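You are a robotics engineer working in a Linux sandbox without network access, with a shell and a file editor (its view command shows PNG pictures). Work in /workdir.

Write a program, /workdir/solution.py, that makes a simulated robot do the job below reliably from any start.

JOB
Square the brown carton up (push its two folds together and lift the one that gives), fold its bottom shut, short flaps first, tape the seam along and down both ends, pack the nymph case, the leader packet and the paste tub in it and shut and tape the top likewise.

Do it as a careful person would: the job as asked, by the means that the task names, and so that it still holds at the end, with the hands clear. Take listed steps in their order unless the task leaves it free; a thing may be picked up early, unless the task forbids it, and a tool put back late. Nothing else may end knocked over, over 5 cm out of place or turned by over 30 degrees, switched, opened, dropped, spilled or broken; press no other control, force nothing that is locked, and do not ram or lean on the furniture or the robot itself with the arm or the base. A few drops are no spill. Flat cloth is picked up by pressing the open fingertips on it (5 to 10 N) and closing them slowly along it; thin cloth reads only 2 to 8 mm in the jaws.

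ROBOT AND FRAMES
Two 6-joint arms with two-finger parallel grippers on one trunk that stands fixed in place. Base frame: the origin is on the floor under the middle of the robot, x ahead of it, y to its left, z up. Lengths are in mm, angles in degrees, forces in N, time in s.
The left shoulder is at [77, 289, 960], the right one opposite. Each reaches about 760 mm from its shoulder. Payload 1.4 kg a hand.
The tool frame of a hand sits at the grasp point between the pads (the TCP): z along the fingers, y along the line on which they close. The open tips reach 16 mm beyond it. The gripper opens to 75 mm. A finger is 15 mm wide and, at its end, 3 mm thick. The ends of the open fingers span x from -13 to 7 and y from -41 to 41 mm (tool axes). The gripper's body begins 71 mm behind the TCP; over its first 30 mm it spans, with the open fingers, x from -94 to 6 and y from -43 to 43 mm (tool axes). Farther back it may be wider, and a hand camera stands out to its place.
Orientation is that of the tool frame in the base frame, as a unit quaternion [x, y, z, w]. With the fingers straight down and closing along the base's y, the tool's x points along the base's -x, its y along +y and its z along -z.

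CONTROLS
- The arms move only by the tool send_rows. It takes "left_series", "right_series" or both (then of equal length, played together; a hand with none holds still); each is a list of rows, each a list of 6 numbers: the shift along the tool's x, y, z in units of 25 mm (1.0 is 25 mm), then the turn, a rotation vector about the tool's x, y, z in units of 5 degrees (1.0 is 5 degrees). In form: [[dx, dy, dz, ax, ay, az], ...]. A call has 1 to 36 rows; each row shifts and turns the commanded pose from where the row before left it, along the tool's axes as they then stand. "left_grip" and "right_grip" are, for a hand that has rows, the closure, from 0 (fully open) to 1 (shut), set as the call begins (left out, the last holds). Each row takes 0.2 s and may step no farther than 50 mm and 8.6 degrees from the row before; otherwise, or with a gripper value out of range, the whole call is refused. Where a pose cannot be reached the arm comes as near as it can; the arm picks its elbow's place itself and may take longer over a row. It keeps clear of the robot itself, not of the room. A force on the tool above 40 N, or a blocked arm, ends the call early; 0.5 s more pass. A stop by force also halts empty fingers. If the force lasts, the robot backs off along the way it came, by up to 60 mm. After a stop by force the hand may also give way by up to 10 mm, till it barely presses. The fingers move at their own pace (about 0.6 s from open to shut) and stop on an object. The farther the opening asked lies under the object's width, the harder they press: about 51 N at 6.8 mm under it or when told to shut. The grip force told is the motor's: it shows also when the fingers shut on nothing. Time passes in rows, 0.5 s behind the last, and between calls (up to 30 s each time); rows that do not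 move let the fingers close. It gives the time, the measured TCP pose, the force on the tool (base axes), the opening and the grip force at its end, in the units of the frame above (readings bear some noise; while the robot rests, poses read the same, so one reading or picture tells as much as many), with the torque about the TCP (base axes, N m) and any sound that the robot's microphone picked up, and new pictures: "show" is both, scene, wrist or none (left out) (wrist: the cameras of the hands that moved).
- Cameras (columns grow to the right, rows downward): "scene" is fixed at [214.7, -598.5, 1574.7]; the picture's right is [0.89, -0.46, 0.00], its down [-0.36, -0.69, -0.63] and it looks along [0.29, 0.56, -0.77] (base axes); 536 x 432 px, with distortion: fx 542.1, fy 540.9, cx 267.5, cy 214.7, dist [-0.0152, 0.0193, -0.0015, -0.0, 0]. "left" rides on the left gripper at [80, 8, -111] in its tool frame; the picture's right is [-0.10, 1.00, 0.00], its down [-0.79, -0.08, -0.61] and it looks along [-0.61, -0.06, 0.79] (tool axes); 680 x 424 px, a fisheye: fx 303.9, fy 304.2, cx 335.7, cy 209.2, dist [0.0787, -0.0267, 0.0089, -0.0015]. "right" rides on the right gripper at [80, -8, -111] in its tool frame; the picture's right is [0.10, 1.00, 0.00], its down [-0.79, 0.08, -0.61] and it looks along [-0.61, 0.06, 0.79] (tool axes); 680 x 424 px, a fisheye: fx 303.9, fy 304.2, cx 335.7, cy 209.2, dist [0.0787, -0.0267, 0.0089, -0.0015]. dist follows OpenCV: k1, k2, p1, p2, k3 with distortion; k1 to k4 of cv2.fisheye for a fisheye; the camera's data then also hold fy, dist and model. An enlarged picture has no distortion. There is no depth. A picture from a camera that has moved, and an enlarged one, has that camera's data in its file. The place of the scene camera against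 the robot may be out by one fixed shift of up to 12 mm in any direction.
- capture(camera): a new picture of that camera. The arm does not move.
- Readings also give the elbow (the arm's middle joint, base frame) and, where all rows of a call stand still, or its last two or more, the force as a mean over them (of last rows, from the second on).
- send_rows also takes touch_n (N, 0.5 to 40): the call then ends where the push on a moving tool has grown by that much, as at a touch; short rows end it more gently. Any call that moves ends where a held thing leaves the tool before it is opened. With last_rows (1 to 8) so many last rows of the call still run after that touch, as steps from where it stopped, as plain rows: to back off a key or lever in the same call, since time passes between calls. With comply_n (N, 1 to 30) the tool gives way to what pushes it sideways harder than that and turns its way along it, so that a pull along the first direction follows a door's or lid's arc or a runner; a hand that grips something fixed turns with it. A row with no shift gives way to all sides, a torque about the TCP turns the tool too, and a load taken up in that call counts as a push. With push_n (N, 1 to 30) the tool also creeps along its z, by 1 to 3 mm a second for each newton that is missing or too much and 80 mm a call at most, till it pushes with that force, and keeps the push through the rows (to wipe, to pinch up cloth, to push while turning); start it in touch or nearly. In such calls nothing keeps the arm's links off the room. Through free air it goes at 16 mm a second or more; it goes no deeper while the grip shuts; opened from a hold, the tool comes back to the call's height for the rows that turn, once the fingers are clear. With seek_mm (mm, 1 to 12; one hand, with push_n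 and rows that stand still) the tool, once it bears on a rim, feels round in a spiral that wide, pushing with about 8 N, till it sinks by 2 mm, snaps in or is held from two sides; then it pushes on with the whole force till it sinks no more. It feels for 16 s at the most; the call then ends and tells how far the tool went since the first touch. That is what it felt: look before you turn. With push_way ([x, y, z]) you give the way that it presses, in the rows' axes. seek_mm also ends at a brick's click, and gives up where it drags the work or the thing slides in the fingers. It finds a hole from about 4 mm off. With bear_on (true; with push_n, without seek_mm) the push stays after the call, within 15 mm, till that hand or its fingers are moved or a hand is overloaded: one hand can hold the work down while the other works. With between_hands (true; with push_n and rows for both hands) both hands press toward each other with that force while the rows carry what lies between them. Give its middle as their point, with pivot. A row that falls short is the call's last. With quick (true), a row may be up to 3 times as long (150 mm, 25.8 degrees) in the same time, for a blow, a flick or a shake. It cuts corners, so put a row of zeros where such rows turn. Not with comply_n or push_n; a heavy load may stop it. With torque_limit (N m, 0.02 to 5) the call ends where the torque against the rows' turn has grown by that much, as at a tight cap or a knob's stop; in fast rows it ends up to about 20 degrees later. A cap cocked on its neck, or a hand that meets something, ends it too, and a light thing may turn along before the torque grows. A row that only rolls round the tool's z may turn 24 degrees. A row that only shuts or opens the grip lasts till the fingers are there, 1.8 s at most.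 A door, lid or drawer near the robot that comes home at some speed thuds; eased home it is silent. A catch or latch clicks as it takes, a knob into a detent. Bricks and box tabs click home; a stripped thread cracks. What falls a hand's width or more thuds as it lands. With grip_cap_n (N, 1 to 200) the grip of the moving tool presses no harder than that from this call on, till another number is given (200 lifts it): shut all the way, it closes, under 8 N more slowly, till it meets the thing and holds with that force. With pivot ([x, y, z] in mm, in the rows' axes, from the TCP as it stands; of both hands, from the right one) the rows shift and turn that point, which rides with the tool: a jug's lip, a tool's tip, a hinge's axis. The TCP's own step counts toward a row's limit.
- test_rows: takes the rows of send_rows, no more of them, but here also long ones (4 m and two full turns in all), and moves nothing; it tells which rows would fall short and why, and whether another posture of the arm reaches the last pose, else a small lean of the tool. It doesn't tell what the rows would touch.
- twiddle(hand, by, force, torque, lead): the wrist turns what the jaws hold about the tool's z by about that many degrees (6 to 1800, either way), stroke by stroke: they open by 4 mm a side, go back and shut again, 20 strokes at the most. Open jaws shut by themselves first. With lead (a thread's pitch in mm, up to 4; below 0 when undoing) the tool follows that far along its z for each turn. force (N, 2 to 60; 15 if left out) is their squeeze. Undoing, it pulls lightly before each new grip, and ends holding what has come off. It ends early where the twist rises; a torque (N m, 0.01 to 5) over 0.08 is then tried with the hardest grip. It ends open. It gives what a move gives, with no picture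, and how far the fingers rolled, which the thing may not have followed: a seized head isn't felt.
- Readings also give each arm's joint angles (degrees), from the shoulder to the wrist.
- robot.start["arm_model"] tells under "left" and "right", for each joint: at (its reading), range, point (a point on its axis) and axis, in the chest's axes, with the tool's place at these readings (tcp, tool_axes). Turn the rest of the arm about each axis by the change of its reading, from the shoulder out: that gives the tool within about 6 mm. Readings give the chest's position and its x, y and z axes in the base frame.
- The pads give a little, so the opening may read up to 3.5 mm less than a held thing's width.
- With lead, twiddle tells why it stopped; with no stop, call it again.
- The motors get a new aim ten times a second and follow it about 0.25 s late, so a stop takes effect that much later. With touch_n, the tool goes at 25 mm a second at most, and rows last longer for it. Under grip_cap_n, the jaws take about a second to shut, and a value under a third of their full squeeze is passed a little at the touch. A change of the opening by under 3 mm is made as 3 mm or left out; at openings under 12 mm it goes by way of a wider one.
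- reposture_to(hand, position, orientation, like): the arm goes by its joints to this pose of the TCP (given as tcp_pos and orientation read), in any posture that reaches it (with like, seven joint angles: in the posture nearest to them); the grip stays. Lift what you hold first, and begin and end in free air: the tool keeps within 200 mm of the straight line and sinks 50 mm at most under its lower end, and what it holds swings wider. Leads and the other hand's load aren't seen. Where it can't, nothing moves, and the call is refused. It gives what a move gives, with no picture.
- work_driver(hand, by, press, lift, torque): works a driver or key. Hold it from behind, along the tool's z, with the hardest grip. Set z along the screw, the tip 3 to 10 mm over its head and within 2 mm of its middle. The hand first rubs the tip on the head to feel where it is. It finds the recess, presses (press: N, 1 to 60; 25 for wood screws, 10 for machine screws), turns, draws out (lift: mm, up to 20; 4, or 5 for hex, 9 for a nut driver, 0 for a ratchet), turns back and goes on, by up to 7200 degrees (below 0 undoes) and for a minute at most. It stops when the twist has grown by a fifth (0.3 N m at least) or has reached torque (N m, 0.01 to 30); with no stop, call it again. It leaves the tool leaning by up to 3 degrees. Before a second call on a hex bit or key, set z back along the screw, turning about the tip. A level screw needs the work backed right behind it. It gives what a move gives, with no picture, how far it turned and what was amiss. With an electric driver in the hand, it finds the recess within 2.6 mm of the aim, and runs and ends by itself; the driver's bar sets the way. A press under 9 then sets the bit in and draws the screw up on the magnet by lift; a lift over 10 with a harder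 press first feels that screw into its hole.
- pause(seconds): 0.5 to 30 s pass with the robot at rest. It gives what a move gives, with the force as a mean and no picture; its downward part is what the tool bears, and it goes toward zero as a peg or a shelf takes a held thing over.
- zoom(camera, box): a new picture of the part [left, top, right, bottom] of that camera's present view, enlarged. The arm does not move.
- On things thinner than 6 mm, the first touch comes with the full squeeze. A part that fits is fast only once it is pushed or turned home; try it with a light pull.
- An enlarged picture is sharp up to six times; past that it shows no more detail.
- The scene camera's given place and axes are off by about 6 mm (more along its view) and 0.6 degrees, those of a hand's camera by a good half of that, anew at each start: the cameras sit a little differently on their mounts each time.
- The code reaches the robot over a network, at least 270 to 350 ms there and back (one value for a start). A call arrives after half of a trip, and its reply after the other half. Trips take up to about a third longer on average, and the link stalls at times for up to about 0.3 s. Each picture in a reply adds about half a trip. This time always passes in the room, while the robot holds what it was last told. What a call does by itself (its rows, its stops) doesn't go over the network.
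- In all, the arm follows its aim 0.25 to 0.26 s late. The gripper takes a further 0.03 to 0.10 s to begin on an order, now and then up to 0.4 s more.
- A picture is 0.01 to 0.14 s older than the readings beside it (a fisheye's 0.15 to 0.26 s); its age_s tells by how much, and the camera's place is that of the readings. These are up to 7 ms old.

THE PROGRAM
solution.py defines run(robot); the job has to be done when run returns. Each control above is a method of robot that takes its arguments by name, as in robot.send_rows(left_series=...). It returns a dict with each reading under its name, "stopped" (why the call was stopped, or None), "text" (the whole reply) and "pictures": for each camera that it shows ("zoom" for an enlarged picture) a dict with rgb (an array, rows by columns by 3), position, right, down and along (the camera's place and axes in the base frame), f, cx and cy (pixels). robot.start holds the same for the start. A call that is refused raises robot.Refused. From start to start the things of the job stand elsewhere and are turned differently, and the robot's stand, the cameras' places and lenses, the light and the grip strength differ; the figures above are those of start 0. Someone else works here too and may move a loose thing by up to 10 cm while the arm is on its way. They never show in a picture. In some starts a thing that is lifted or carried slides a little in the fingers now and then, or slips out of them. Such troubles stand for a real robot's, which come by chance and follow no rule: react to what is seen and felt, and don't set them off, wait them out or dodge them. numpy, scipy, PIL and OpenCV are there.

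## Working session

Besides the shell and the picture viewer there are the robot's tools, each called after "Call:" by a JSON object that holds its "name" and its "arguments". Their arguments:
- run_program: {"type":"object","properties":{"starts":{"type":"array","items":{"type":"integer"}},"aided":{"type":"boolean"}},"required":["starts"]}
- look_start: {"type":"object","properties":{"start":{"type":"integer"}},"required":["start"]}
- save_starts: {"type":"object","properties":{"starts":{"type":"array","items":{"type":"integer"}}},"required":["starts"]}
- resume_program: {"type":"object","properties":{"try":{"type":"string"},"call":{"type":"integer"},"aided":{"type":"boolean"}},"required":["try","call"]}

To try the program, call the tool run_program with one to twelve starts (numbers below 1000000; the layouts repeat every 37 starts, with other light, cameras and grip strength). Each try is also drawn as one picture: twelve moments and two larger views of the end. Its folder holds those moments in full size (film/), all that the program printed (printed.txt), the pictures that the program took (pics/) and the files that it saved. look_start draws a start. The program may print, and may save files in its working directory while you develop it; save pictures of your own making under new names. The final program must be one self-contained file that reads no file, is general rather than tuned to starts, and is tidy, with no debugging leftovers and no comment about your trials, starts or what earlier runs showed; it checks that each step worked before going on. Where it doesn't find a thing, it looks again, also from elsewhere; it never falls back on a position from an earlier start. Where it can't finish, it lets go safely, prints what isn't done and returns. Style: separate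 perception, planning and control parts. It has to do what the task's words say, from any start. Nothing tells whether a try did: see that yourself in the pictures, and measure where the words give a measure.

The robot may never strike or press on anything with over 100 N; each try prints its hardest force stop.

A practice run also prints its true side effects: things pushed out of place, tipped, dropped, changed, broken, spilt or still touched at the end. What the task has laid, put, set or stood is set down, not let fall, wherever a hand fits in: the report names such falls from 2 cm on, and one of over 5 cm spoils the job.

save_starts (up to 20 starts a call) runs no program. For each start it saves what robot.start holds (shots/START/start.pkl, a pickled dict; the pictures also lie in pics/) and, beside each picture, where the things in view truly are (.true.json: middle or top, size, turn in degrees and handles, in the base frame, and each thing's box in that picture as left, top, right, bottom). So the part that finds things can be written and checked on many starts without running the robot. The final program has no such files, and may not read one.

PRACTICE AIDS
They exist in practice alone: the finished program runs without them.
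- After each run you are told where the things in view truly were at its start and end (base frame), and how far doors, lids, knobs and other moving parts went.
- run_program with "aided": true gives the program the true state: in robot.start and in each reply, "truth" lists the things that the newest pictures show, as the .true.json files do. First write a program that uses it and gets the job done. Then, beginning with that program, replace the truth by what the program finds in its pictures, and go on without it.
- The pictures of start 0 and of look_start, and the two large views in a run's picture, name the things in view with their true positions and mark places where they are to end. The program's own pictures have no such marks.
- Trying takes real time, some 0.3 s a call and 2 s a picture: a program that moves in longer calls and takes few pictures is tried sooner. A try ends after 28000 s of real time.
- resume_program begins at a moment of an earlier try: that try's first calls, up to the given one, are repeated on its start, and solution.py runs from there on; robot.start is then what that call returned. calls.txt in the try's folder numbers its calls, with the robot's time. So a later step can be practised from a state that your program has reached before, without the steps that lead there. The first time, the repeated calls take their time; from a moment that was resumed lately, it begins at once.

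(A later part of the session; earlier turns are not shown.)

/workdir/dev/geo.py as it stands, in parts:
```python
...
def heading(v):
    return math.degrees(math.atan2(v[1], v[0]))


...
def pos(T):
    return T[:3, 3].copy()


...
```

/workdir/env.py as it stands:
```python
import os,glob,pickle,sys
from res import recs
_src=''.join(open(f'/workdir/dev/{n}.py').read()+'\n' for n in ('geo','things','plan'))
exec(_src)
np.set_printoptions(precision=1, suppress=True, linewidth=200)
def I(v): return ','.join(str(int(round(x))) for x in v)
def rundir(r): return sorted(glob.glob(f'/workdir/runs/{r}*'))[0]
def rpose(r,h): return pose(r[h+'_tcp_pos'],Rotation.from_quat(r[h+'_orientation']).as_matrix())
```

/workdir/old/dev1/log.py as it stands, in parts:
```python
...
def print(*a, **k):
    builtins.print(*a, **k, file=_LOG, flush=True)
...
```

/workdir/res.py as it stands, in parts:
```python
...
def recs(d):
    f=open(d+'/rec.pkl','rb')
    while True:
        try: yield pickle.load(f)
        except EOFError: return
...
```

```bash
cd /workdir; sed -n 1,360p dev/job.py
```

```text
# ---------------------------------------------------------------- control: the steps of the job

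SHUT = {h: 1.0 for h in HANDS}


def closure(width):
    return float(np.clip(1 - width / 75, 0, 1))


class Bench:
    """Knows where things are and looks again when they are needed."""

    def __init__(self, rig):
        self.rig = rig
        self.ground = self.flat = self.gun = self.carton = self.spot = None
        self.items = {}

    def watch(self, poses):
        with contextlib.suppress(Stuck):
            self.rig.travel(poses, {h: 0.0 for h in poses})
        return [self.rig.view(h) for h in poses]

    def overview(self, stations, hands=HANDS):
        return [view for station in stations for view in self.watch({h: surveying(h, *station) for h in hands})]

    def survey(self):
        views = []
        for stations in (OVERVIEW, SECOND_OVERVIEW):
            views += self.overview(stations)
            self.flat, self.gun = find_flat(views), find_gun(views)
            self.items = {name: find_item(views, name) for name in SIZE}
            if all(T is not None for T in (self.flat, self.gun, *self.items.values())):
                break
        else:
            raise Stuck('the carton, the gun or an item is not to be seen')
        loose = [footprint(self.flat, FLAT_SIZE), self.gun_footprint()]
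        self.ground = Ground(views, loose + [footprint(A, SIZE[n]) for n, A in self.items.items()])
        self.spot = work_spot(self.ground.edge, self.ground.back)

    def gun_footprint(self):
        return apply(self.gun, GUN_OUTLINE)[:, :2]

    def see(self, what, find, target, hands=HANDS):
        """Looks at a place, then from elsewhere, then over the whole table, till find gives a result."""
        for poses in viewpoints(hands, target) + [None]:
            found = find(self.watch(poses) if poses else self.overview(OVERVIEW, hands))
            if found is not None:
                return found
        raise Stuck(f'the {what} is not to be seen')

    def see_flat(self):
        self.flat = self.see('flat carton', find_flat, pos(self.flat))
        return self.flat

    def see_gun(self):
        self.gun = self.see('tape gun', lambda views: find_gun(views, self.gun), apply(self.gun, GUN_MIDDLE), ('left',))
        return self.gun

    def see_item(self, name):
        self.items[name] = self.see(name, lambda views: find_item(views, name), pos(self.items[name]), ('right',))
        return self.items[name]

    def see_carton(self, **expected):
        guess = self.carton._replace(**expected)
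        self.carton = self.see('carton', lambda views: fit_carton(views, guess), pos(guess.pose) + 30 * Z)
        return self.carton

    def room(self, points, beside=()):
        """How far these points lie from the table's edge and from all that stands on it but the things named."""
        others = [footprint(A, SIZE[n]) for n, A in self.items.items() if n not in beside]
        if self.flat is not None and 'carton' not in beside:
            others.append(footprint(self.flat, FLAT_SIZE))
        if self.carton is not None:
            others.append(footprint(self.carton.pose, (220, 160)))
        return min([self.ground.room(points)] + [distance(points, other) for other in others])


class Items:
    """Handles the three items with the right hand."""

    def __init__(self, rig, bench):
        self.rig, self.bench = rig, bench

    def outline(self, name):
        return footprint(self.bench.items[name], SIZE[name])

    def drag_nearer(self, name):
        """Draws an item that is too far to grasp toward the arm, with the fingertips on its top."""
        rig, A = self.rig, self.bench.items[name]
        v = drag_way(name, A, lambda points: self.bench.room(points, [name]))
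        log('drag', name, I(pos(A)), I(v), round(self.bench.room(self.outline(name) + v[:2], [name])))  #DEV
        rig.travel({'right': drag_pose(name, A, 60)}, {'right': 1})
        rig.settle({'right': drag_pose(name, A, 15)}, tries=1)
        rig.drag({'right': [drag_pose(name, shifted(A, t * v)) for t in np.linspace(0, 1, 5)]})
        self.bench.items[name] = shifted(A, v)

    def pick(self, name, offset=0.0):
        """Takes an item; returns the hand's pose in the item's frame."""
        rig, bench, width = self.rig, self.bench, SIZE[name][1]
        A = bench.see_item(name)
        for _ in range(8):
            G = item_grasp(name, A, offset)
            if G is None:
                self.drag_nearer(name)
                A = bench.see_item(name)
                continue
            rig.travel({'right': up(G, 60)}, {'right': 0})
            rig.settle({'right': up(G, 45)}, tries=1)
            seen = find_item([rig.view('right')], name, A)
            if seen is None:
                rig.lift('right', 80)
                A = bench.see_item(name)
                continue
            moved, A = gap(A, seen), seen
            bench.items[name] = A
            if moved[0] > 20 or moved[1] > 15 or item_grasp(name, A, offset) is None:
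                continue
            G = A @ min(item_grasps(name, offset), key=lambda T: gap(A @ T, G)[1])
            rig.settle({'right': up(G, 22)}, tries=1)
            if not rig.go('right', G, step=10) and abs(rig.grip('right', 1, 25) - width) < 6:
                rig.go('right', up(G, 45), step=15)
                if abs(rig.width('right') - width) < 6:
                    return inv(A) @ G
            rig.grip('right', 0)
            rig.lift('right', 70)
            A = bench.see_item(name)
        raise Stuck(f'the {name} could not be picked up')

    def holding(self, name):
        return abs(self.rig.width('right') - SIZE[name][1]) < 6

    def carry(self, name, *stations):
        """Carries the held item through these poses; tells whether it is still held."""
        for T in stations:
            self.rig.go('right', *by_joints('right', self.rig.aim('right'), T), step=25)
            if not self.holding(name):
                self.bench.items[name][:2, 3] = tip_of(self.rig.pose('right'))[:2]
                self.rig.lift('right', 40)
                return False
        return True

    def place_for(self, name, zone, grasp):
        """A place outside the zone for an item, and the room round it."""
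        def room(points):
            return min(self.bench.room(points, [name]), distance(points, zone))

        return free_place(name, self.bench.items[name], grasp, room)

    def set_aside(self, name, zone):
        rig, items = self.rig, self.bench.items
        grasp = self.pick(name)
        B, _ = self.place_for(name, zone, grasp)
        log('aside', name, show(items[name]), show(B), round(_))  #DEV
        if self.carry(name, up(B @ grasp, 45)):
            rig.settle({'right': up(B @ grasp, 15)}, tries=1)
            rig.go('right', up(B @ grasp, -3), step=8)
            items[name] = B
            rig.grip('right', 0)
            rig.go('right', up(B @ grasp, 45))
            rig.lift('right', 35)

    def clear(self, zone):
        """Brings all items within reach, but away from where the carton will be handled."""
        bench, items, moved = self.bench, self.bench.items, set()
        for _ in range(16):
            names = sorted(items, key=lambda n: np.linalg.norm(pos(items[n]) - shoulder('right')))
            grasps = {n: item_grasp(n, items[n], STOWAGE[n][0]) for n in names}
            near, far = [n for n in names if grasps[n] is not None], [n for n in names if grasps[n] is None]
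            needed = [zone]
            for k, n in enumerate(far):
                v = drag_way(n, items[n], lambda points: bench.room(points, near + far[:k + 1]))
                needed += [self.outline(n) + t * v[:2] for t in np.linspace(0, 1, 6)]
            needed = np.vstack(needed)
            blocking = [n for n in near if distance(self.outline(n), needed) < 12]
            if blocking:
                name = blocking[0]
                if self.place_for(name, needed, inv(items[name]) @ grasps[name])[1] < 18:
                    name = next((n for n in near if n != name and n not in moved), name)
                self.set_aside(name, needed)
                moved.add(name)
            elif far:
                name = far[0]
                bench.see_item(name)
                self.drag_nearer(name)
            else:
                return
            bench.see_item(name)
        raise Stuck('the items could not be brought within reach and out of the way')

    def stow(self, name):
        """Lays an item on the carton's middle strip, which the short flaps leave free."""
        rig, bench = self.rig, self.bench
        offset, _, _, foot = STOWAGE[name]
        for _ in range(3):
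            C = bench.carton.pose
            rig.travel({'left': parked('left')})
            self.pick(name, offset)
            over = stowing_pose(name, C, 150)
            beside = [reachable('right', tip_at(vec(C[0, 3] + 5, C[1, 3] - 195, z), rig.aim('right')[:3, :3]))
                      for z in (TABLE + 75, tip_of(over)[2])]
            if not self.carry(name, *beside, over):
                continue
            rig.settle({'right': over}, tries=1)
            C = (fit_carton([rig.view('right')], bench.carton, steady=True) or bench.carton).pose
            rig.go('right', stowing_pose(name, C, 150), stowing_pose(name, C, 110), step=15)
            rig.settle({'right': stowing_pose(name, C, 66)}, step=15)
            if not rig.go('right', stowing_pose(name, C, 30), step=10, touch_n=6):
                rig.touch('right', Z * (foot + SIZE[name][2] - GRIP_DEPTH - 35), 4)
            log('stowed', name, I(rig.tip('right', C)))  #DEV
            rig.grip('right', closure(SIZE[name][1] + 10))
            rig.go('right', *[stowing_pose(name, C, z) for z in (30, 100, 150)], step=20)
            del bench.items[name]
            bench.see_carton()
            return
        raise Stuck(f'the {name} could not be packed')


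class Gun:
    """Handles the tape gun with the left hand."""

    def __init__(self, rig, bench):
        self.rig, self.bench = rig, bench
        self.home = self.ready = None
        self.in_hand = False
        self.free_trim = np.eye(4)
        self.bias = np.zeros(4)

    def take(self, grasp):
        """Grips the gun where it was last seen; tells whether that worked."""
        rig, bench, U = self.rig, self.bench, self.bench.gun
        rig.travel({'left': up(U @ grasp, 90)}, {'left': 0})
        rig.settle({'left': up(U @ grasp, 60)}, tries=1)
        seen = find_gun([rig.view('left')], U)
        if seen is not None and gap(seen @ grasp, U @ grasp)[0] < 30:
            bench.gun = U = seen
            rig.settle({'left': up(U @ grasp, 40)}, tries=1)
            self.free_trim = rig.trim['left']
            self.in_hand = not rig.go('left', U @ grasp, step=15) and 17 < rig.grip('left', 1) < 27
        if not self.in_hand:
            rig.grip('left', 0)
            rig.lift('left', 90)
        return self.in_hand

    def check(self, stopped):
        """Raises if the last move was stopped or has lost the gun."""
        if self.rig.width('left') < 15:
            self.in_hand = False
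            self.rig.trim['left'] = self.free_trim
            raise Dropped('the tape gun slipped out of the fingers')
        if stopped:
            raise Stuck('the tape gun was stopped')

    def release(self, U, grasp):
        rig = self.rig
        rig.trim['left'] = self.free_trim
        rig.go('left', up(U @ grasp, -2), step=10)
        rig.grip('left', 0.2)
        self.in_hand, self.bench.gun = False, U
        rig.go('left', up(U @ grasp, 50), reachable('left', up(U @ grasp, 110)))

    def bearing(self, U, grasp):
        return loaded('left', U @ grasp, [(GUN_WEIGHT * Z, apply(U, (-130, 48, 0)))])

    def lay(self, goal):
        """Moves the lying gun to another place on the table."""
        rig, bench = self.rig, self.bench
        for _ in range(8):
            off = gap(bench.see_gun() @ pose(GUN_MIDDLE), goal @ pose(GUN_MIDDLE))
            if off[0] < 22 and off[1] < 10:
                return
            grasp, way = gun_move(bench.ground.back, bench.gun, goal)
            if grasp is None:
                raise Stuck('the tape gun lies out of reach')
            if self.take(grasp):
                way = gun_way(bench.ground.back, bench.gun, up(way[-1], -12))
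                rig.go('left', *[self.bearing(U, grasp) for U in way], step=20, turn=5)
                self.release(up(rig.aim('left') @ inv(grasp), -12) if rig.last['stopped'] else up(way[-1], -12), grasp)
        raise Stuck('the tape gun could not be laid in place')

    def lay_ready(self):
        if self.home is None:
            self.home = self.bench.see_gun()
            self.ready = gun_ready(self.bench.ground.edge, self.bench.ground.back, self.home)
        self.lay(self.ready)

    def carry(self, *stations):
        for T in stations:
            self.check(self.rig.go('left', *by_joints('left', self.rig.aim('left'), T), step=20, turn=6))

    def roller(self, C):
        """Where the readings put the roller on the carton, and the gun's pitch."""
        U = inv(C) @ self.rig.pose('left') @ inv(TAPING_GRASP)
        return np.r_[pos(U), heading((-U[0, 0], -U[2, 0]))]

    def to(self, C, x, z, pitch, push=(0, 0), step=8.0, pressed=None, within=None):
        """Moves the roller in the seam's plane; what it misses across the push is made up next time."""
        goal, free = vec(x, 0, z, pitch), vec(pressed != 'wall', 1, pressed != 'top', 1)
        for _ in range(1 if within is None else 4):
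            aim = goal + self.bias
            self.check(self.rig.go('left', taping_pose(C, aim[:3], aim[3], push), step=step, turn=4))
            missed = free * (goal - self.roller(C))
            self.bias = np.clip(self.bias + 0.6 * missed, -30, 30)
            if within is not None and np.abs(missed[:3]).max() < within:
                return

    def sighted(self, C):
        """The carton's frame, shifted so that the readings give the roller's place as it is seen."""
        view = self.rig.view('right')
        carton = fit_carton([view], self.bench.carton, steady=True)
        if carton is None:
            return C
        self.bench.carton = carton
        read = self.rig.pose('left') @ inv(TAPING_GRASP)
        seen = find_roller(view, carton, apply(inv(C), pos(read)))
        return C if seen is None else shifted(carton.pose, pos(read) - apply(carton.pose, seen))

    def tape(self):
        """Lays one strip up the near end, along the seam and down the far end, and cuts it.

        Tells for each of these three parts whether the tape was heard to run off the roll unbroken.
        """
        rig, C = self.rig, self.bench.carton.pose
        wall, top = HALF_LONG + BOARD + ROLLER, SHUT_FACE + ROLLER
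        self.bias = np.zeros(4)
        self.carry(self.bearing(up(self.bench.gun, 150), TAPING_GRASP), taping_pose(C, (45, 155, 120), 82))
        self.check(rig.go('left', taping_pose(C, (-95, 105, 115), 88), step=25))
        self.to(C, -132, 78, 84, step=15)
        self.to(C, -128, 64, 80, within=8)
        C = self.sighted(C)
        self.to(C, -130, 40, 80)
        self.to(C, -129, -2, 79, step=12)
        rig.listen()
        self.to(C, -wall, -2, 79, (4, 0), 6, 'wall')
        for z in (20, 42):
            self.to(C, -wall, z, 80, (4, 1.5), 8, 'wall')
        near = rig.listen()
        self.to(C, -wall, 56, 82, (1.5, 0), 8, 'wall')
        self.to(C, -110, top + 9, 87, within=8)
        self.to(C, -90, top + 6, 92)
        self.to(C, -88, top, 92, (0, -8), 8, 'top')
        for x in (-84, -56, -28):
            C = self.sighted(C)
            self.to(C, x, top, 92, (2.5, -8), 8, 'top')
        self.leave_seam()
        for x, pitch in ((-3, 83), (22, 70), (46, 59), (68, 49)):
            C = self.sighted(C)
            self.to(C, x, top, pitch, (2.5, -7), 8, 'top')
        self.steady()
        C = self.sighted(C)
        self.to(C, 96, top, 39, (2.5, -7), 8, 'top')
        C = self.sighted(C)
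        self.to(C, 102, top, 38, (2.5, -6), 8, 'top', within=9)
        self.to(C, wall + 12, top - 4, 38)
        self.to(C, wall + 13, 36, 38, within=6)
        along = rig.listen()
        self.to(C, wall, 36, 38, (-4, 0), 8, 'wall')
        for z in (15, -8):
            self.to(C, wall, z, 38, (-4, -1), 8, 'wall')
        for pitch in (45, 55, 63):
            self.to(C, wall, -8, pitch, (-4, 0), 8, 'wall')
```

```bash
cd /workdir; sed -n 360,710p dev/job.py
```

```text
            self.to(C, wall, -8, pitch, (-4, 0), 8, 'wall')
            if 'snap' in rig.heard:
                break
        far = rig.listen()
        log('tape', near, '|', along, '|', far, pitch)  #DEV
        self.to(C, wall + 22, 5, pitch)
        self.to(C, wall + 18, 100, 72, step=20)
        rig.lift('right', 90, step=20)
        return vec('rip' in near, 'rip' in along and 'snap' not in near + along, 'rip' in far) > 0

    def leave_seam(self):
        """Once the tape holds the flaps, the right hand makes way."""
        C = self.bench.carton.pose
        self.rig.go('right', hold_pose(C, SHUT_FACE + 12, 18), step=12)
        self.rig.go('right', hold_pose(C, SHUT_FACE + 18, -90), step=20)

    def steady(self):
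        """The right hand holds the carton beside the seam, against the push on the far end."""
        C = self.bench.carton.pose
        self.rig.go('right', shifted(steady_pose(C, 25), -50 * C[:3, 1]), steady_pose(C, 18), step=20)
        self.rig.go('right', steady_pose(C, 0, 12), step=10)

    def put_down(self):
        self.carry(*[self.bearing(up(self.ready, height), TAPING_GRASP) for height in (185, 20)])
        self.release(self.ready, TAPING_GRASP)


class Job:
    def __init__(self, robot):
        self.rig = Rig(robot)
        self.bench = Bench(self.rig)
        self.items = Items(self.rig, self.bench)
        self.gun = Gun(self.rig, self.bench)

    def place(self, z, turned=0.0):
        x, y, yaw = self.bench.spot
        return placed(x, y, z, yaw + turned)

    def flat_place(self):
        y = min(self.bench.gun_footprint()[:, 1].min() - FOLD - 130, 70)
        return placed(min(np.clip(self.bench.spot[0] + 45, 0, 445), self.bench.ground.back - 135), y, TABLE, 0)

    def make_room(self):
        self.bench.survey()
        F, goal = self.bench.flat, self.flat_place()
        swept = [footprint(blend(F, goal, t), FLAT_SIZE) for t in np.linspace(0.3, 1, 8)]
        fingers = footprint(goal @ pose((0, -FOLD - 25, 0)), (90, 60))
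        self.items.clear(np.vstack(swept + [fingers, footprint(self.place(TABLE), (310, 240))]))

    def fetch_flat(self):
        """Slides the flat carton to where both hands reach its folds, with its bottom flaps near."""
        rig, goal = self.rig, self.flat_place()
        for _ in range(9):
            F = self.bench.see_flat()
            turn = -heading(F[:3, 0])
            if gap(F, goal)[0] < 18 and abs(turn) < 6:
                return F
            turn = np.clip(turn, -50, 50)
            end = pose(pos(goal), rot(Z, turn) @ F[:3, :3])
            ahead = np.clip(372 - min(F[0, 3], goal[0, 3]) + 2 * abs(turn), -30, 38)
            at = {h: (F[:3, :3].T @ rot(Z, -turn / 2) @ vec(ahead, 92 * SIDE[h], 0))[:2] for h in HANDS}
            rig.travel({h: up(slide_pose(h, F, at[h]), 70) for h in HANDS}, SHUT)
            rig.settle({h: up(slide_pose(h, F, at[h]), 18) for h in HANDS}, tries=1)
            path = [short_of(self.bench.ground.back, blend(F, end, t), min(1, 3 * t)) for t in np.linspace(0, 1, 7)]
            rig.drag({h: [slide_pose(h, P, at[h]) for P in path] for h in HANDS})
            self.bench.flat = path[-1]
        raise Stuck('the flat carton could not be slid into reach')

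    def meet_folds(self, F, height):
        """Brings the left fingertips to the foot of their fold and the right ones to the middle of theirs."""
        rig = self.rig

        def beside(clear, z):
            return {h: fold_pose(h, F, SIDE[h] * (FOLD + clear), z[h]) for h in HANDS}

        rig.travel(beside(16, dict(left=90, right=90)), SHUT)
        rig.settle(beside(16, dict(left=18, right=18)), tries=1)
        level = {}
        for h, lift in (('left', 2.0), ('right', height)):
            rig.touch(h, -35 * Z)
            level[h] = min(rig.tip(h, F)[2], 6) + lift
            rig.nudge(h, 14 * Z)
        rig.move(beside(12, {h: level[h] + 2 for h in HANDS}), step=8)
        for inward in (4, 4, 12):
            steps = {h: Z * (level[h] - rig.tip(h, F)[2]) - inward * SIDE[h] * F[:3, 1] for h in HANDS}
            rig.move({h: shifted(rig.aim(h), steps[h]) for h in HANDS}, step=4)
        return {h: apply(inv(F), tip_of(rig.aim(h)))[1:] + (5 * SIDE[h], 0) for h in HANDS}

    def open_folds(self, F, height):
        """Pushes the two folds together, lifts the right one and leads its wall past upright."""
        rig, tips = self.rig, self.meet_folds(F, height)
        hinge = tips['right'] + (2 * HALF_SHORT, -4)

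        def squeeze(hand, force, lift=0.0):
            push = -SIDE[hand] * force * F[:3, 1] - Z * (hand == 'left')
            return pressing(hand, fold_pose(hand, F, *tips[hand] + (0, lift * (hand == 'right'))), push)

        def span():
            return np.linalg.norm(rig.tip('left', F) - rig.tip('right', F))

        rig.follow({h: [squeeze(h, *p) for p in ((5, 0), (12, 0), (18, 5), (20, 24))] for h in HANDS}, step=4, turn=2)
        held, opened = span(), False
        if held > 2 * FOLD - 35:
            rig.move({'left': squeeze('left', 12), 'right': squeeze('right', 16, 45)}, step=4, turn=2)
            log('folds', round(held), round(span()))  #DEV
            rig.move({'left': squeeze('left', 4), 'right': wall_pose(F, hinge, 45)}, step=4, turn=2)
            rig.go('right', wall_pose(F, hinge, 54), wall_pose(F, hinge, 62), step=8)
            opened = span() < held - 20
            log('folds', round(held), round(span()))  #DEV
        if opened:
            self.crease_corners(F, hinge)
        elif held > 2 * FOLD - 35:
            rig.follow({h: [squeeze(h, 10, 24), squeeze(h, 3, 3)] for h in HANDS}, step=8, turn=3)
        rig.move({h: up(shifted(rig.aim(h), 22 * SIDE[h] * F[:3, 1]), 12) for h in HANDS}, step=12)
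        rig.move({h: reachable(h, fold_pose(h, F, SIDE[h] * (FOLD + 25), 190)) for h in HANDS})
        if opened and F[1, 3] < 50:
            ends = ((hinge[0] - 90, 170), (hinge[0] - 90, 50), (-40 - F[1, 3], 50), (-65 - F[1, 3], 60), (-80 - F[1, 3], 190))
            rig.go('right', *[fold_pose('right', F, y, z) for y, z in ends], step=15)
        return opened

    def crease_corners(self, F, hinge):
        """Holds the walls well past upright, twice, so that they spring back to square."""
        for _ in range(2):
            self.rig.go('right', *[wall_pose(F, hinge, a) for a in np.linspace(65, 118, 11)])
            self.rig.wait(30)
            snap(self.rig, 'max')  #DEV
            self.rig.go('right', *[fold_pose('right', F, hinge[0] + y, z) for y, z in ((55, 170), (-90, 175), (-90, 120))], step=15)
            snap(self.rig, 'rest')  #DEV

    def square(self):
        bench = self.bench
        for height in (8.0, 6.5, 9.5, 7.5, 5.0, 11.0, 8.5):
            F = self.fetch_flat()
            if self.open_folds(F, height):
                bench.flat, bench.carton = None, Carton(lying_tube(F))
                bench.see_carton()
                return
        raise Stuck('the carton did not square up')

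    def let_go(self):
        """The right hand leaves the long flap that it pinches."""
        rig = self.rig
        rig.grip('right', 0.5)
        rig.go('right', backed(rig.aim('right'), 70), up(backed(rig.aim('right'), 70), 40))

    def stand_up(self):
        """Stands the tube on its top flaps, turned ahead by as much as the folding turns it back."""
        rig, bench = self.rig, self.bench
        L, C = bench.carton.pose @ pose((bench.carton.offset(), 0, 0)), self.place(ON_FLAPS, 14)
        rig.travel({'right': up(L @ FLAP_ENTRY, 55)}, {'right': 0.1})
        rig.settle({'right': up(L @ FLAP_ENTRY, 20)}, tries=1)
        rig.go('right', L @ FLAP_ENTRY, L @ upper_flap_grasp(25), step=12, turn=5)
        log('pinch', rig.grip('right', 1))  #DEV
        lifted = shifted(L, vec(0, 10, 50))
        path = [blend(lifted, up(C, 25), t) @ upper_flap_grasp(25 - 25 * t) for t in np.linspace(0, 1, 8)]
        rig.go('right', path[0], step=10)
        rig.go('right', *path, step=20, turn=5)
        rig.settle({'right': up(C, 18) @ upper_flap_grasp(0)}, tries=1)
        rig.go('right', C @ upper_flap_grasp(0), step=8)
        self.let_go()
        bench.see_carton(pose=C @ pose((15, 0, 0)), shear=12.0)

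    def align(self, within=(13, 3.5)):
        """Slides the carton back to the work spot between both hands, if it has wandered off."""
        rig, bench = self.rig, self.bench

        def clamp(C, *how):
            return {h: sliding_pose(h, C, *how) for h in HANDS}

        for _ in range(3):
            C = bench.carton.pose
            goal = self.place(C[2, 3])
            if gap(C, goal)[0] < within[0] and gap(C, goal)[1] < within[1]:
                return
            rig.travel(clamp(C, 0, 45, 110), SHUT)
            rig.settle(clamp(C, 0, 18), tries=1, step=20)
            rig.move(clamp(C), step=6)
            rig.follow({h: [clamp(blend(C, goal, t), 8)[h] for t in np.linspace(0, 1, 4)] for h in HANDS}, step=8, turn=3)
            left, right = (rig.tip(h, goal) for h in HANDS)
            missed = placed((left[0] + right[0]) / 2 + 15, (left[1] + right[1]) / 2, 0, heading(left - right) - 90)
            rig.move(clamp(goal @ inv(missed), 8), step=6, turn=3)
            rig.follow({h: [clamp(goal, 0, 22)[h], clamp(goal, 0, 50, 120)[h]] for h in HANDS}, step=15)
            bench.see_carton(pose=goal)

    def splay(self):
        """Bends the long flaps outward, so that the short ones pass between them."""
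        rig, C = self.rig, self.bench.carton.pose

        def tips(y, z):
            return {h: splay_pose(h, C, y, z) for h in HANDS}

        rig.travel(tips(52, 150), SHUT)
        rig.settle(tips(52, 135), tries=1)
        for y, z, step in ((52, 96, 12), (84, 96, 6), (58, 100, 10), (58, 160, 30)):
            rig.move(tips(y, z), step=step)
        self.bench.see_carton()

    def start_shorts(self):
        """Bends the short flaps in one by one from above, as a squeeze would collapse the loose tube."""
        rig, bench = self.rig, self.bench
        for k, end in enumerate((1, -1)):
            for _ in range(4):
                carton = bench.carton
                first = min(carton.shorts[k], 0)
                if carton.shorts[k] > 22:
                    break
                rig.travel({'left': starting_pose(carton, end, first, lift=45, inward=-12), 'right': parked('right')}, SHUT)
                rig.settle({'left': starting_pose(carton, end, first, lift=22, inward=-12)}, tries=1)
                presses = zip((first + 5, 12, 20, 30, 45, 60, 72), (3, 5, 6, 6, 6, 6, 6))
                if not rig.go('left', *[starting_pose(carton, end, a, f, inward=5) for a, f in presses], step=4):
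                    rig.wait(5)
                    rig.go('left', *[starting_pose(carton, end, a) for a in (60, 45, 30)], step=15)
                rig.go('left', starting_pose(carton, end, 25, lift=50), step=15)
                squared = carton.pose @ pose(R=rot(Z, -0.6 * carton.shear))
                bench.see_carton(pose=squared, shear=2.0, shorts=tuple(np.where(np.arange(2) == k, 38, carton.shorts)))
            else:
                raise Stuck('a short flap does not bend in')

    def fold_shorts(self):
        """Folds both short flaps far past level, so that they spring back no farther than level."""
        rig, bench = self.rig, self.bench
        for _ in range(4):
            C, now = bench.carton.pose, dict(zip(HANDS, bench.carton.shorts))
            rig.travel({h: short_pose(h, C, min(now[h], 60) - 22, lift=62) for h in HANDS}, SHUT)
            rig.settle({h: short_pose(h, C, now[h] - 22) for h in HANDS}, tries=1, step=15)
            angles = [*np.arange(min(now.values()) + 5, 141, 15), 150, 160]
            folds = {h: [short_pose(h, C, max(a, now[h]), min(5.5, a / 4) if a < 80 else 4) for a in angles] for h in HANDS}
            if not rig.follow(folds, step=5):
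                rig.wait(20)
                rig.follow({h: [short_pose(h, C, a) for a in (130, 105, 80, 55)] for h in HANDS}, step=15)
            rig.move({h: short_pose(h, C, 55, lift=70) for h in HANDS}, step=20)
            if min(bench.see_carton(shorts=(92.0, 92.0)).shorts) > 85:
                return
            if min(bench.carton.shorts) < 40:
                self.splay()
        raise Stuck('the short flaps do not stay down')

    def fold_longs(self):
        """Creases the long flaps one by one."""
        rig, bench = self.rig, self.bench
        for _ in range(5):
            C, side = bench.carton.pose, -1 if bench.carton.longs[1] < 38 else 1
            if min(bench.carton.longs) >= 38:
                return
            over = long_pose(C, side, 0, lift=60 if side > 0 else 35, inward=-12)
            rig.travel({'left': parked('left'), 'right': over}, {'right': 1})
            rig.settle({'right': long_pose(C, side, 0, lift=22, inward=-12)}, tries=1)
            last = ((60, 8), (75, 8), (90, 8)) if side < 0 else ((60, 11), (72, 12), (82, 12))
            path = [long_pose(C, side, a, f, inward=5 * (side < 0 or a < 40))
                    for a, f in ((5, 3), (12, 6), (20, 8), (30, 8), (45, 8), *last)]
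            if not rig.go('right', *path, step=8):
                rig.wait(5)
            rig.go('right', reachable('right', long_pose(C, side, 90, lift=85)), step=15)
            bench.see_carton(longs=(50.0 if side > 0 else bench.carton.longs[0], 50.0))
        raise Stuck('the long flaps do not fold in')

    def hold_longs(self):
        """Holds both long flaps down with the right hand; tells whether they are level."""
        rig, bench, C = self.rig, self.bench, self.bench.carton.pose
        aside = watching('left', pos(C) + 50 * Z, -62, 55, 450)
        rig.travel({'left': aside, 'right': hold_pose(C, 130, 38)}, {'right': 1})
        rig.settle({'right': hold_pose(C, 110, 38)}, tries=1)
        rig.go('right', *[hold_pose(C, *p) for p in ((80, 35, 8), (65, 28, 12), (55, 18, 14), (49, 18, 14))], step=8)
        held = fit_carton([rig.view(h) for h in HANDS], bench.carton._replace(longs=(90.0, 90.0)))
        bench.carton = held or bench.carton
        return held is not None and min(held.longs) > 78

    def tape_seam(self):
        """One go at taping; tells which of the strip's three parts were laid."""
        rig, gun = self.rig, self.gun
        laid = np.zeros(3, bool)
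        gun.lay_ready()
        try:
            if self.hold_longs() and gun.take(TAPING_GRASP):
                laid = gun.tape()
                gun.put_down()
        except Dropped:
            rig.lift('left', 40)
        if rig.tip('right', self.bench.carton.pose)[2] < 100:
            rig.lift('right', 110, step=20)
        return laid

    def close_end(self):
        self.fold_shorts()
        self.align((25, 7))
        laid = np.zeros(3, bool)
        for _ in range(4):
            self.fold_longs()
            self.align()
            laid |= self.tape_seam()
            C = self.bench.see_carton(longs=(90.0, 90.0) if laid.any() else (55.0, 55.0)).pose
            self.bench.watch({'left': watching('left', apply(C, (100, 0, 20)), heading(C[:3, 0]) - 125, 55, 260)})  #DEV
            if laid.all() and min(self.bench.carton.longs) > 80:
                return
        raise Stuck('the tape does not hold the seam')

    def close_bottom(self):
        self.start_shorts()
        self.close_end()

    def turn_over(self):
        """Tips the carton onto its far end with both hands, then stands it on its bottom with the left."""
        rig, bench = self.rig, self.bench
        C, (x, y, _) = bench.carton.pose, bench.spot
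        end = placed(min(max(x - 25, 385), bench.ground.back - 181), y, TABLE, 5)

        def clamp(angle, force=0.0, clear=0.0, lift=0.0):
            return {h: up(clamp_pose(h, C, end, angle, force, clear), lift) for h in HANDS}

        rig.travel(clamp(0, 0, 18, 50), SHUT)
        rig.settle(clamp(0, 0, 18), tries=1, step=15)
        rig.move(clamp(0), step=5)
        angles = (0, 5, 10, 15, 22, 30, 38, 45, 52, 60, 66, 72, 78, 84, 90)
        rig.follow({h: [clamp(a, 12)[h] for a in angles] for h in HANDS}, step=8, turn=4)
        rig.move(clamp(90, 0, 18), step=6)
        rig.move({h: reachable(h, T) for h, T in clamp(90, 0, 40, 60).items()})
        lying = end @ pose((LONG_HINGE + FLAP, 0, 103.5), rot(Y, -90))
        N = swung(bench.see_carton(pose=lying, shorts=(0.0, 0.0), longs=(0.0, 0.0), legs=90.0).pose, -22)
        C = self.place(ON_BOTTOM)
        grasp = side_flap_grasp(N, C)
        rig.travel({'left': up(N @ backed(grasp, 48), 120), 'right': parked('right')}, {'left': 0.1})
        rig.settle({'left': N @ backed(grasp, 48)}, tries=1)
        rig.settle({'left': N @ grasp}, tries=1, step=12)
        log('pinch', rig.grip('left', 1))  #DEV
        rig.go('left', *[righting(N, C, t) @ grasp for t in np.linspace(0, 1, 9)], step=15, turn=5)
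        rig.settle({'left': righting(N, C, 1) @ grasp}, tries=1)
        rig.go('left', C @ grasp, step=6)
        rig.grip('left', 0.5)
        rig.go('left', backed(rig.aim('left'), 45))
        bench.see_carton(pose=C)

    def pack(self):
        self.splay()
        for name in (CASE, PACKET, TUB):
            self.items.stow(name)
        self.align()

    def steps(self):
        return [('make room for the carton', self.make_room),
                ('square the carton up', self.square),
                ('stand it bottom up', self.stand_up),
                ('lay the tape gun ready', self.gun.lay_ready),
                ('shut and tape the bottom', self.close_bottom),
                ('turn the carton over', self.turn_over),
                ('pack the items', self.pack),
                ('shut and tape the top', self.close_end),
                ('put the tape gun back', lambda: self.gun.lay(self.gun.home))]
```

```bash
cd /workdir; cat lg.sh pr.sh data.py; ls runs | tail -20; W=170 ./lg.sh 078_start0 | grep -n -A28 -m1 'fold_longs' | cut -c1-170
```

```text
#!/bin/bash
d=$(ls -dt /workdir/runs/* | head -1); [ -n "$1" ] && d=$(ls -d /workdir/runs/$1* | head -1)
sed 's/STOP stopped in row/STOP row/; s/the force on the tool changed by as much as was asked.*/touch/; s/the force on the tool passed its limit//; s/\[ */[/g; s/  */ /g' $d/log.txt | cut -c1-${W:-220}
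#!/bin/bash
# short digest of a run
W=${W:-150} /workdir/lg.sh $1 | grep -E '^==|^!!|!STOP|!|^ > fit_carton|pinch|^tape|^folds|^drag|^aside|Error|Stuck' | grep -v '^ > fit_carton.*L90' | cut -c1-${W:-150}
import json,re
from env import *
SEEN=[]
exec(open('/workdir/dev/cam.py').read())
def loadpic(f):
    p=json.load(open(f[:-4]+'.json')); p['rgb']=cv2.imread(f)[:,:,::-1].copy(); return p
class Run:
    def __init__(s,name):
        s.dir=rundir(name); s.name=s.dir.split('/')[-1]
        fs=sorted((f for f in glob.glob(s.dir+'/pics/*.png') if not os.path.basename(f).startswith('000')),key=lambda f:int(os.path.basename(f).split('_')[0]))
        s.meta=[]; s.calls=[]; k=0; step=0
        for r in recs(s.dir):
            if r[0]=='view': s.meta.append((fs[k],r,step)); k+=1
            elif r[0]=='skip': k+=1
            elif r[0]=='state': step=r[1]['k']
            elif r[0]=='call': s.calls.append((*r[1:],step))
    def view(s,i):
        f,r,step=s.meta[i]; assert r[1] in f,(f,r[1])
        v=View(loadpic(f),r[2],r[1],r[3]); v.truth=r[4]; v.clock=r[5]; v.file=f; v.step=step; v.poses=r[6] if len(r)>6 else None; v.id=i
        return v
def orthoview(v,x0,x1,y0,y1,z=TABLE,mm=2.0):
    xs=np.arange(x1,x0,-mm); ys=np.arange(y1,y0,-mm)
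    G=np.stack(np.broadcast_arrays(xs[:,None],ys[None,:],z),-1).astype(float)
    uv=v.project(G).astype(np.float32)
    return cv2.remap(v.rgb[:,:,::-1].copy(),uv[...,0],uv[...,1],cv2.INTER_LINEAR)
def grid(im,x1,y1,mm,step=100):
    for x in range(0,x1,step):
        r=int((x1-x)/mm); cv2.line(im,(0,r),(im.shape[1],r),(255,255,0),1) if 0 else None; cv2.putText(im,str(x),(2,r+4),0,0.35,(0,255,255),1)
        for y in range(-1000,y1,step):
            c=int((y1-y)/mm); cv2.circle(im,(c,r),1,(0,255,255),-1)
    for y in range(-1000,y1,step): cv2.putText(im,str(y),(int((y1-y)/mm)-10,10),0,0.35,(0,255,255),1)
    return im
069_start10
070_start10
071_start10
072_start10
073_start10
074_start10
075_start17
075_start3
075_start34
076_start0
076_start18
076_start3
077_start0
077_start17
077_start18
077_start3
078_start0
078_start17
078_start18
078_start3
167:#427 fold_longs l 286,382,1031 d6,2,-4 r0,-1,0 F1,0,0 w75 m9 r 486,-92,992 d-9,-4,-7 r0,2,-1 F-1,-2,0 w0 m28 
168-#428 fold_longs r 487,-92,981 d-8,-4,-5 r0,1,-1 F0,0,1 w0 m31 
169-#429 fold_longs r 494,-89,985 d-2,-1,-1 r0,0,0 F-2,-2,-1 w0 m31 
170-#434 fold_longs r 485,-53,916 d10,2,18 r0,-3,0 F-3,-2,18 w0 m22 
171-#442 fold_longs r 486,-56,994 d3,3,-4 r0,0,1 F0,1,-1 w0 m4 
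172-#447 watch l 368,163,1070 d2,6,-2 r1,0,1 F-2,1,-2 w75 m11 r 366,-127,1061 d-1,-5,-11 r-2,-1,1 F3,1,2 w75 m7 
173- > fit_carton 419,85,846 yaw29 sh2 S97,95 L-1,-42
174-#450 fold_longs l 286,381,1033 d6,1,-2 r0,-1,-1 F1,1,1 w75 m9 r 461,-20,996 d-3,1,-2 r1,1,0 F-2,-3,-1 w0 m20 
175-#451 fold_longs r 463,-22,984 d-2,-1,-2 r0,1,0 F0,2,2 w0 m23 
176-#452 fold_longs r 466,-20,985 d1,1,-1 r0,0,0 F1,2,1 w0 m24 
177-#457 fold_longs r 454,19,908 d9,6,11 r1,-2,1 F-3,-1,11 w0 m-6 
178-#465 fold_longs r 453,10,993 d2,2,-4 r0,0,1 F0,1,-2 w0 m-6 
179-#470 watch l 341,230,1070 d5,6,-1 r1,0,2 F0,-1,0 w75 m8 r 336,-61,1064 d0,-6,-8 r-1,-2,1 F2,2,2 w75 m9 
180- > fit_carton 432,62,846 yaw25 sh-2 S97,95 L-4,-42
181-#473 fold_longs l 285,381,1032 d5,1,-2 r0,0,-1 F2,2,2 w75 m9 r 466,-46,998 d-3,0,-1 r1,0,0 F-2,-3,-1 w0 m21 
182-#474 fold_longs r 469,-47,988 d0,0,2 r0,0,0 F-1,0,1 w0 m25 
183-#479 fold_longs r 464,-7,908 d12,4,10 r0,-3,1 F-2,-2,4 w0 m-2 
184-#487 fold_longs r 461,-16,993 d3,1,-4 r0,0,1 F0,0,-1 w0 m-1 
185-#491 watch l 352,206,1070 d4,4,-2 r1,0,2 F-2,0,-2 w75 m10 r 347,-82,1064 d-1,-5,-8 r-1,-1,1 F1,1,1 w75 m9 
186- > fit_carton 392,122,846 yaw33 sh1 S97,95 L-5,-50
187-#495 fold_longs l 286,379,1033 d6,-1,-2 r0,0,0 F2,1,1 w75 m9 r 445,19,1000 d-1,-1,2 r1,0,0 F-3,-3,-2 w0 m17 
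188-#496 fold_longs r 446,19,988 d0,-1,2 r0,0,0 F1,0,0 w0 m21 
189-#497 fold_longs r 446,21,987 d1,1,1 r0,-1,0 F0,0,1 w0 m21 
190-#502 fold_longs r 432,60,908 d8,8,10 r2,-2,1 F-2,0,11 w0 m-13 
191-#510 fold_longs r 430,50,990 d0,3,-7 r-1,0,1 F2,5,0 w0 m-3 
192-#514 watch l 314,266,1068 d6,4,-4 r1,0,2 F0,0,0 w75 m8 r 308,-21,1061 d0,-3,-11 r-1,-1,1 F1,2,2 w75 m10 
193- > fit_carton 404,98,846 yaw31 sh-2 S97,95 L-6,-50
194-#519 fold_longs l 285,381,1033 d5,1,-2 r0,0,-1 F0,0,0 w75 m9 r 452,-5,996 d-2,1,-3 r1,0,0 F-2,-3,-1 w0 m20 
195-#520 fold_longs r 454,-6,985 d0,0,-1 r0,0,0 F1,1,1 w0 m24 
```

```bash
cd /workdir; for r in 076_start0 076_start3 076_start18 077_start0 077_start3 077_start17 077_start18 078_start0 078_start3 078_start17 078_start18; do echo $r; python3 - <<E
from env import *
d=rundir('$r'); step=0; n=0
for r in recs(d):
    if r[0]=='state': step=r[1]['k']; spot=r[1]['bench']['spot']
    if r[0]=='call' and r[1]=='fit_carton' and step in(2,4) and r[4] is not None and n<5:
        n+=1; C=r[4][0]; print('  ',step,np.round(pos(C)[:2]-spot[:2]),round(heading(C[:3,0])-spot[2]),'sh',round(r[4][1]),np.round(r[4][2]),np.round(r[4][3]), np.round(spot) if n==1 else '')
E
done; cat dry.py | head -60
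```

```text
076_start0
   2 [25. 18.] 14 sh 14 [-0.  0.] [ 1. -5.] [448.  22.  29.]
   4 [15. 24.] 11 sh 3 [41.  0.] [-2. -5.] 
   4 [26. 32.] 11 sh 4 [41. 39.] [-2. -5.] 
   4 [26. 32.] 10 sh 3 [103. 103.] [-1. -5.] 
   4 [9. 2.] 1 sh 3 [97. 93.] [-1. -5.] 
076_start3
   2 [ 2. 28.] 13 sh 14 [-0.  0.] [0. 1.] [348.  55.  40.]
   4 [-4. 36.] 7 sh 3 [41.  0.] [-2.  1.] 
   4 [ 9. 50.] 4 sh 4 [41. 35.] [-1. -2.] 
   4 [ 9. 52.] 1 sh 3 [100. 100.] [-1. -2.] 
   4 [-13.  16.] 0 sh 3 [96. 90.] [-1. -1.] 
076_start18
   2 [ 8. 16.] 16 sh 13 [-0.  0.] [ 0. -3.] [360.  51.  38.]
   4 [ 7. 26.] 8 sh 3 [40.  0.] [-2. -3.] 
   4 [21. 37.] 5 sh 5 [40. 36.] [-1. -5.] 
   4 [24. 36.] 3 sh 3 [96. 91.] [-1. -5.] 
   4 [-9.  6.] 3 sh 3 [96. 91.] [-1. -4.] 
077_start0
   2 [19. 14.] 15 sh 10 [-0.  0.] [ 1. -5.] [448.  22.  29.]
   4 [16. 15.] 11 sh 3 [41.  0.] [-2. -5.] 
   4 [26. 22.] 11 sh 3 [41. 38.] [-1. -5.] 
   4 [28. 26.] 11 sh 3 [102. 102.] [-1. -5.] 
   4 [6. 0.] 2 sh 3 [97. 94.] [-1. -5.] 
077_start3
   2 [10. 32.] 13 sh 18 [-0.  0.] [1. 1.] [348.  55.  40.]
   4 [ 6. 50.] 0 sh 3 [40.  0.] [-2.  1.] 
   4 [19. 58.] -1 sh 4 [40. 32.] [-1. -2.] 
   4 [20. 58.] -3 sh 3 [96. 90.] [-1. -1.] 
   4 [-12.  14.] 0 sh 3 [95. 90.] [-1. -1.] 
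077_start17
   2 [9. 9.] 15 sh 12 [0. 0.] [ 1. -3.] [360.  51.  38.]
   4 [ 8. 14.] 11 sh 4 [35.  0.] [-2. -3.] 
   4 [15. 17.] 11 sh 4 [35. 37.] [-1. -3.] 
   4 [13. 13.] 10 sh 3 [99. 99.] [-1. -4.] 
   4 [ 1. -1.] 3 sh 3 [95. 92.] [-1. -3.] 
077_start18
   2 [ 8. 15.] 15 sh 16 [-0.  0.] [ 1. -2.] [360.  51.  38.]
   4 [ 4. 27.] 4 sh 3 [39.  0.] [-2. -2.] 
   4 [13. 32.] 2 sh 5 [39. 33.] [-1. -4.] 
   4 [14. 33.] 0 sh 3 [96. 91.] [-1. -4.] 
   4 [-7.  5.] 3 sh 3 [96. 91.] [-1. -2.] 
078_start0
   2 [24. 15.] 14 sh 14 [-0.  0.] [ 1. -5.] [448.  22.  28.]
   4 [13. 20.] 11 sh 3 [41.  0.] [-2. -5.] 
   4 [26. 27.] 10 sh 4 [41. 37.] [-2. -5.] 
   4 [30. 28.] 8 sh 3 [103. 104.] [-1. -5.] 
   4 [ 2. -4.] 1 sh 3 [97. 95.] [-1. -5.] 
078_start3
   2 [15. 38.] 12 sh 24 [-0.  0.] [ 0. -2.] [352.  93.  42.]
   4 [-10.  59.] -7 sh 3 [41.  0.] [-2. -2.] 
   4 [ 0. 66.] -7 sh 4 [41. 32.] [-2. -2.] 
   4 [-2. 67.] -8 sh 2 [96. 83.] [-2. -3.] 
   4 [-5. 69.] -10 sh 1 [96. 83.] [-2. -4.] 
078_start17
   2 [10. 10.] 15 sh 14 [0. 0.] [ 0. -4.] [360.  52.  38.]
   4 [ 8. 16.] 11 sh 4 [36.  0.] [-2. -4.] 
   4 [18. 23.] 10 sh 4 [36. 38.] [-2. -4.] 
   4 [19. 22.] 9 sh 3 [98. 99.] [-2. -4.] 
   4 [ 7. -4.] -1 sh 3 [93. 97.] [-1. -4.] 
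078_start18
   2 [ 2. 12.] 16 sh 14 [-0.  0.] [ 0. -1.] [360.  52.  38.]
   4 [-1. 20.] 8 sh 3 [40.  0.] [-2. -1.] 
   4 [12. 32.] 5 sh 5 [40. 36.] [-1. -3.] 
   4 [15. 33.] 4 sh 2 [96. 86.] [-1. -2.] 
   4 [4. 0.] -3 sh 3 [96. 86.] [-1. -2.] 
"""dry run with a perfect robot: IK margins, arm-arm clearance, leaflet, trunk"""
import sys,os,collections,traceback
sys.path.insert(0,'/workdir'); from layouts import layout
import clear as CL
os.chdir('/tmp')
for f in 'geo things log stub plan rig job'.split(): exec(compile(open(f'/workdir/dev/{f}.py').read(),f+'.py','exec'))
def log(*a):
    if os.environ.get('V') and a[0] in('drag','aside'): print(*a)
def dump(*a): pass
def snap(*a): pass
Rig.seen=lambda g,h,r: SEEN.append({})
W={}
class Fake:
    def __init__(s):
        s.T={'left':pose((317,104,967),DOWN),'right':pose((238,-485,1010),DOWN)}; s.w={h:75 for h in HANDS}; s.t=0; s.start=s.reply(); s.rows=[]; s.n=0;s.p=0
    def reply(s,**k):
        r=dict(stopped=None,clock=s.t,text='',heard='rip',pictures={h:None for h in HANDS})
        for h in HANDS: r[h+'_tcp_pos']=pos(s.T[h]); r[h+'_orientation']=Rotation.from_matrix(s.T[h][:3,:3]).as_quat(); r[h+'_gripper_width']=s.w[h]
        r.update(k); return r
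    def capture(s,camera): s.p+=1; return s.reply()
    def pause(s,seconds): s.t+=seconds; return s.reply()
    def send_rows(s,**a):
        s.n+=1; s.rows=[]; hs=[h for h in HANDS if h+'_series' in a]; n=len(a[hs[0]+'_series']); st=None
        if 'touch_n' in a: n=(n+1)//2; st='touch'
        for h in hs:
            if h+'_grip' in a: s.w[h]=75*(1-a[h+'_grip'])
            if a.get(h+'_grip')==1 and 'grip_cap_n' in a:
                f=sys._getframe()
                while f and f.f_code.co_name not in('pick','take'): f=f.f_back
                s.w[h]=3.5 if f is None else 22 if f.f_code.co_name=='take' else SIZE[f.f_locals['name']][1]
        for i in range(n):
            for h in hs:
                r=vec(*a[h+'_series'][i]); s.T[h]=s.T[h]@pose(r[:3]*25,from_rotvec(r[3:]*5))
            s.rows.append(dict(s.T))
        s.t+=0.2*n+0.9; return s.reply(stopped=st)
def trace(g,hands):
    f=sys._getframe(1)
    while f.f_locals.get('self') is g: f=f.f_back
    while f.f_code.co_name in('to','watch','<lambda>','see','see_carton','see_gun','see_item','see_flat'): f=f.f_back
    key=f'{W["k"]}{f.f_code.co_name}:{f.f_lineno}'; rows=g.robot.rows
    def note(kind,v): W['res'][key,kind]=min(W['res'].get((key,kind),999),v)
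    for T in rows[::-2]:
        A={h:CL.armpts(h,T[h],g.width(h)) for h in HANDS}
        note('arms',CL.pp(A['left'][::2],A['right'][::2])-32)
        for h in hands:
            note('ik-'+h[0],joints(h,T[h])[1]-1); P=A[h]
            if h=='left' and W['job'].gun.in_hand and W['k'] in(4,7): P=np.vstack([P,CL.tf(T[h]@inv(TAPING_GRASP),CL.gunpts())])
            m=(np.abs(P[:,1]-W['ly'])<175)&(P[:,2]-P[:,3]<1000)
            if m.any(): note('leaf-'+h[0],((W['back']+(P[m,2]-730)*0.43-P[m,0])*0.92-P[m,3]).min()-10)
            for zt,xf,yw in ((850,165,330),(960,60,215)):
                q=np.c_[P[:,0]-xf,P[:,2]-zt,np.abs(P[:,1])-yw]; d=np.linalg.norm(np.maximum(q,0),axis=1)+np.minimum(q.max(1),0)-P[:,3]
                d[len(CL.handpts()):len(A[h])]=99
                i=d.argmin(); note('trunk-'+h[0],d[i]-30)
                if os.environ.get('T') and d[i]<30: print(key,h,'pt',i,len(CL.handpts()),P[i].round(),round(d[i]))
            if h=='left' and W['job'].gun.in_hand: note('gunarm',CL.pp(CL.tf(T[h]@inv(TAPING_GRASP),CL.gunpts()),A['right'])-15 if W['k'] in(4,7) else 99)
def find_flat(views): return W['job'].bench.flat if W['job'].bench.flat is not None else W['flat']
def find_gun(views,guess=None): return W['job'].bench.gun if W['job'].bench.gun is not None else W['gun']
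def find_item(views,name,guess=None): return W['job'].bench.items.get(name,W['items'][name])
def fit_carton(views,guess,steady=False): return guess
def find_roller(view,carton,guess): return guess
```

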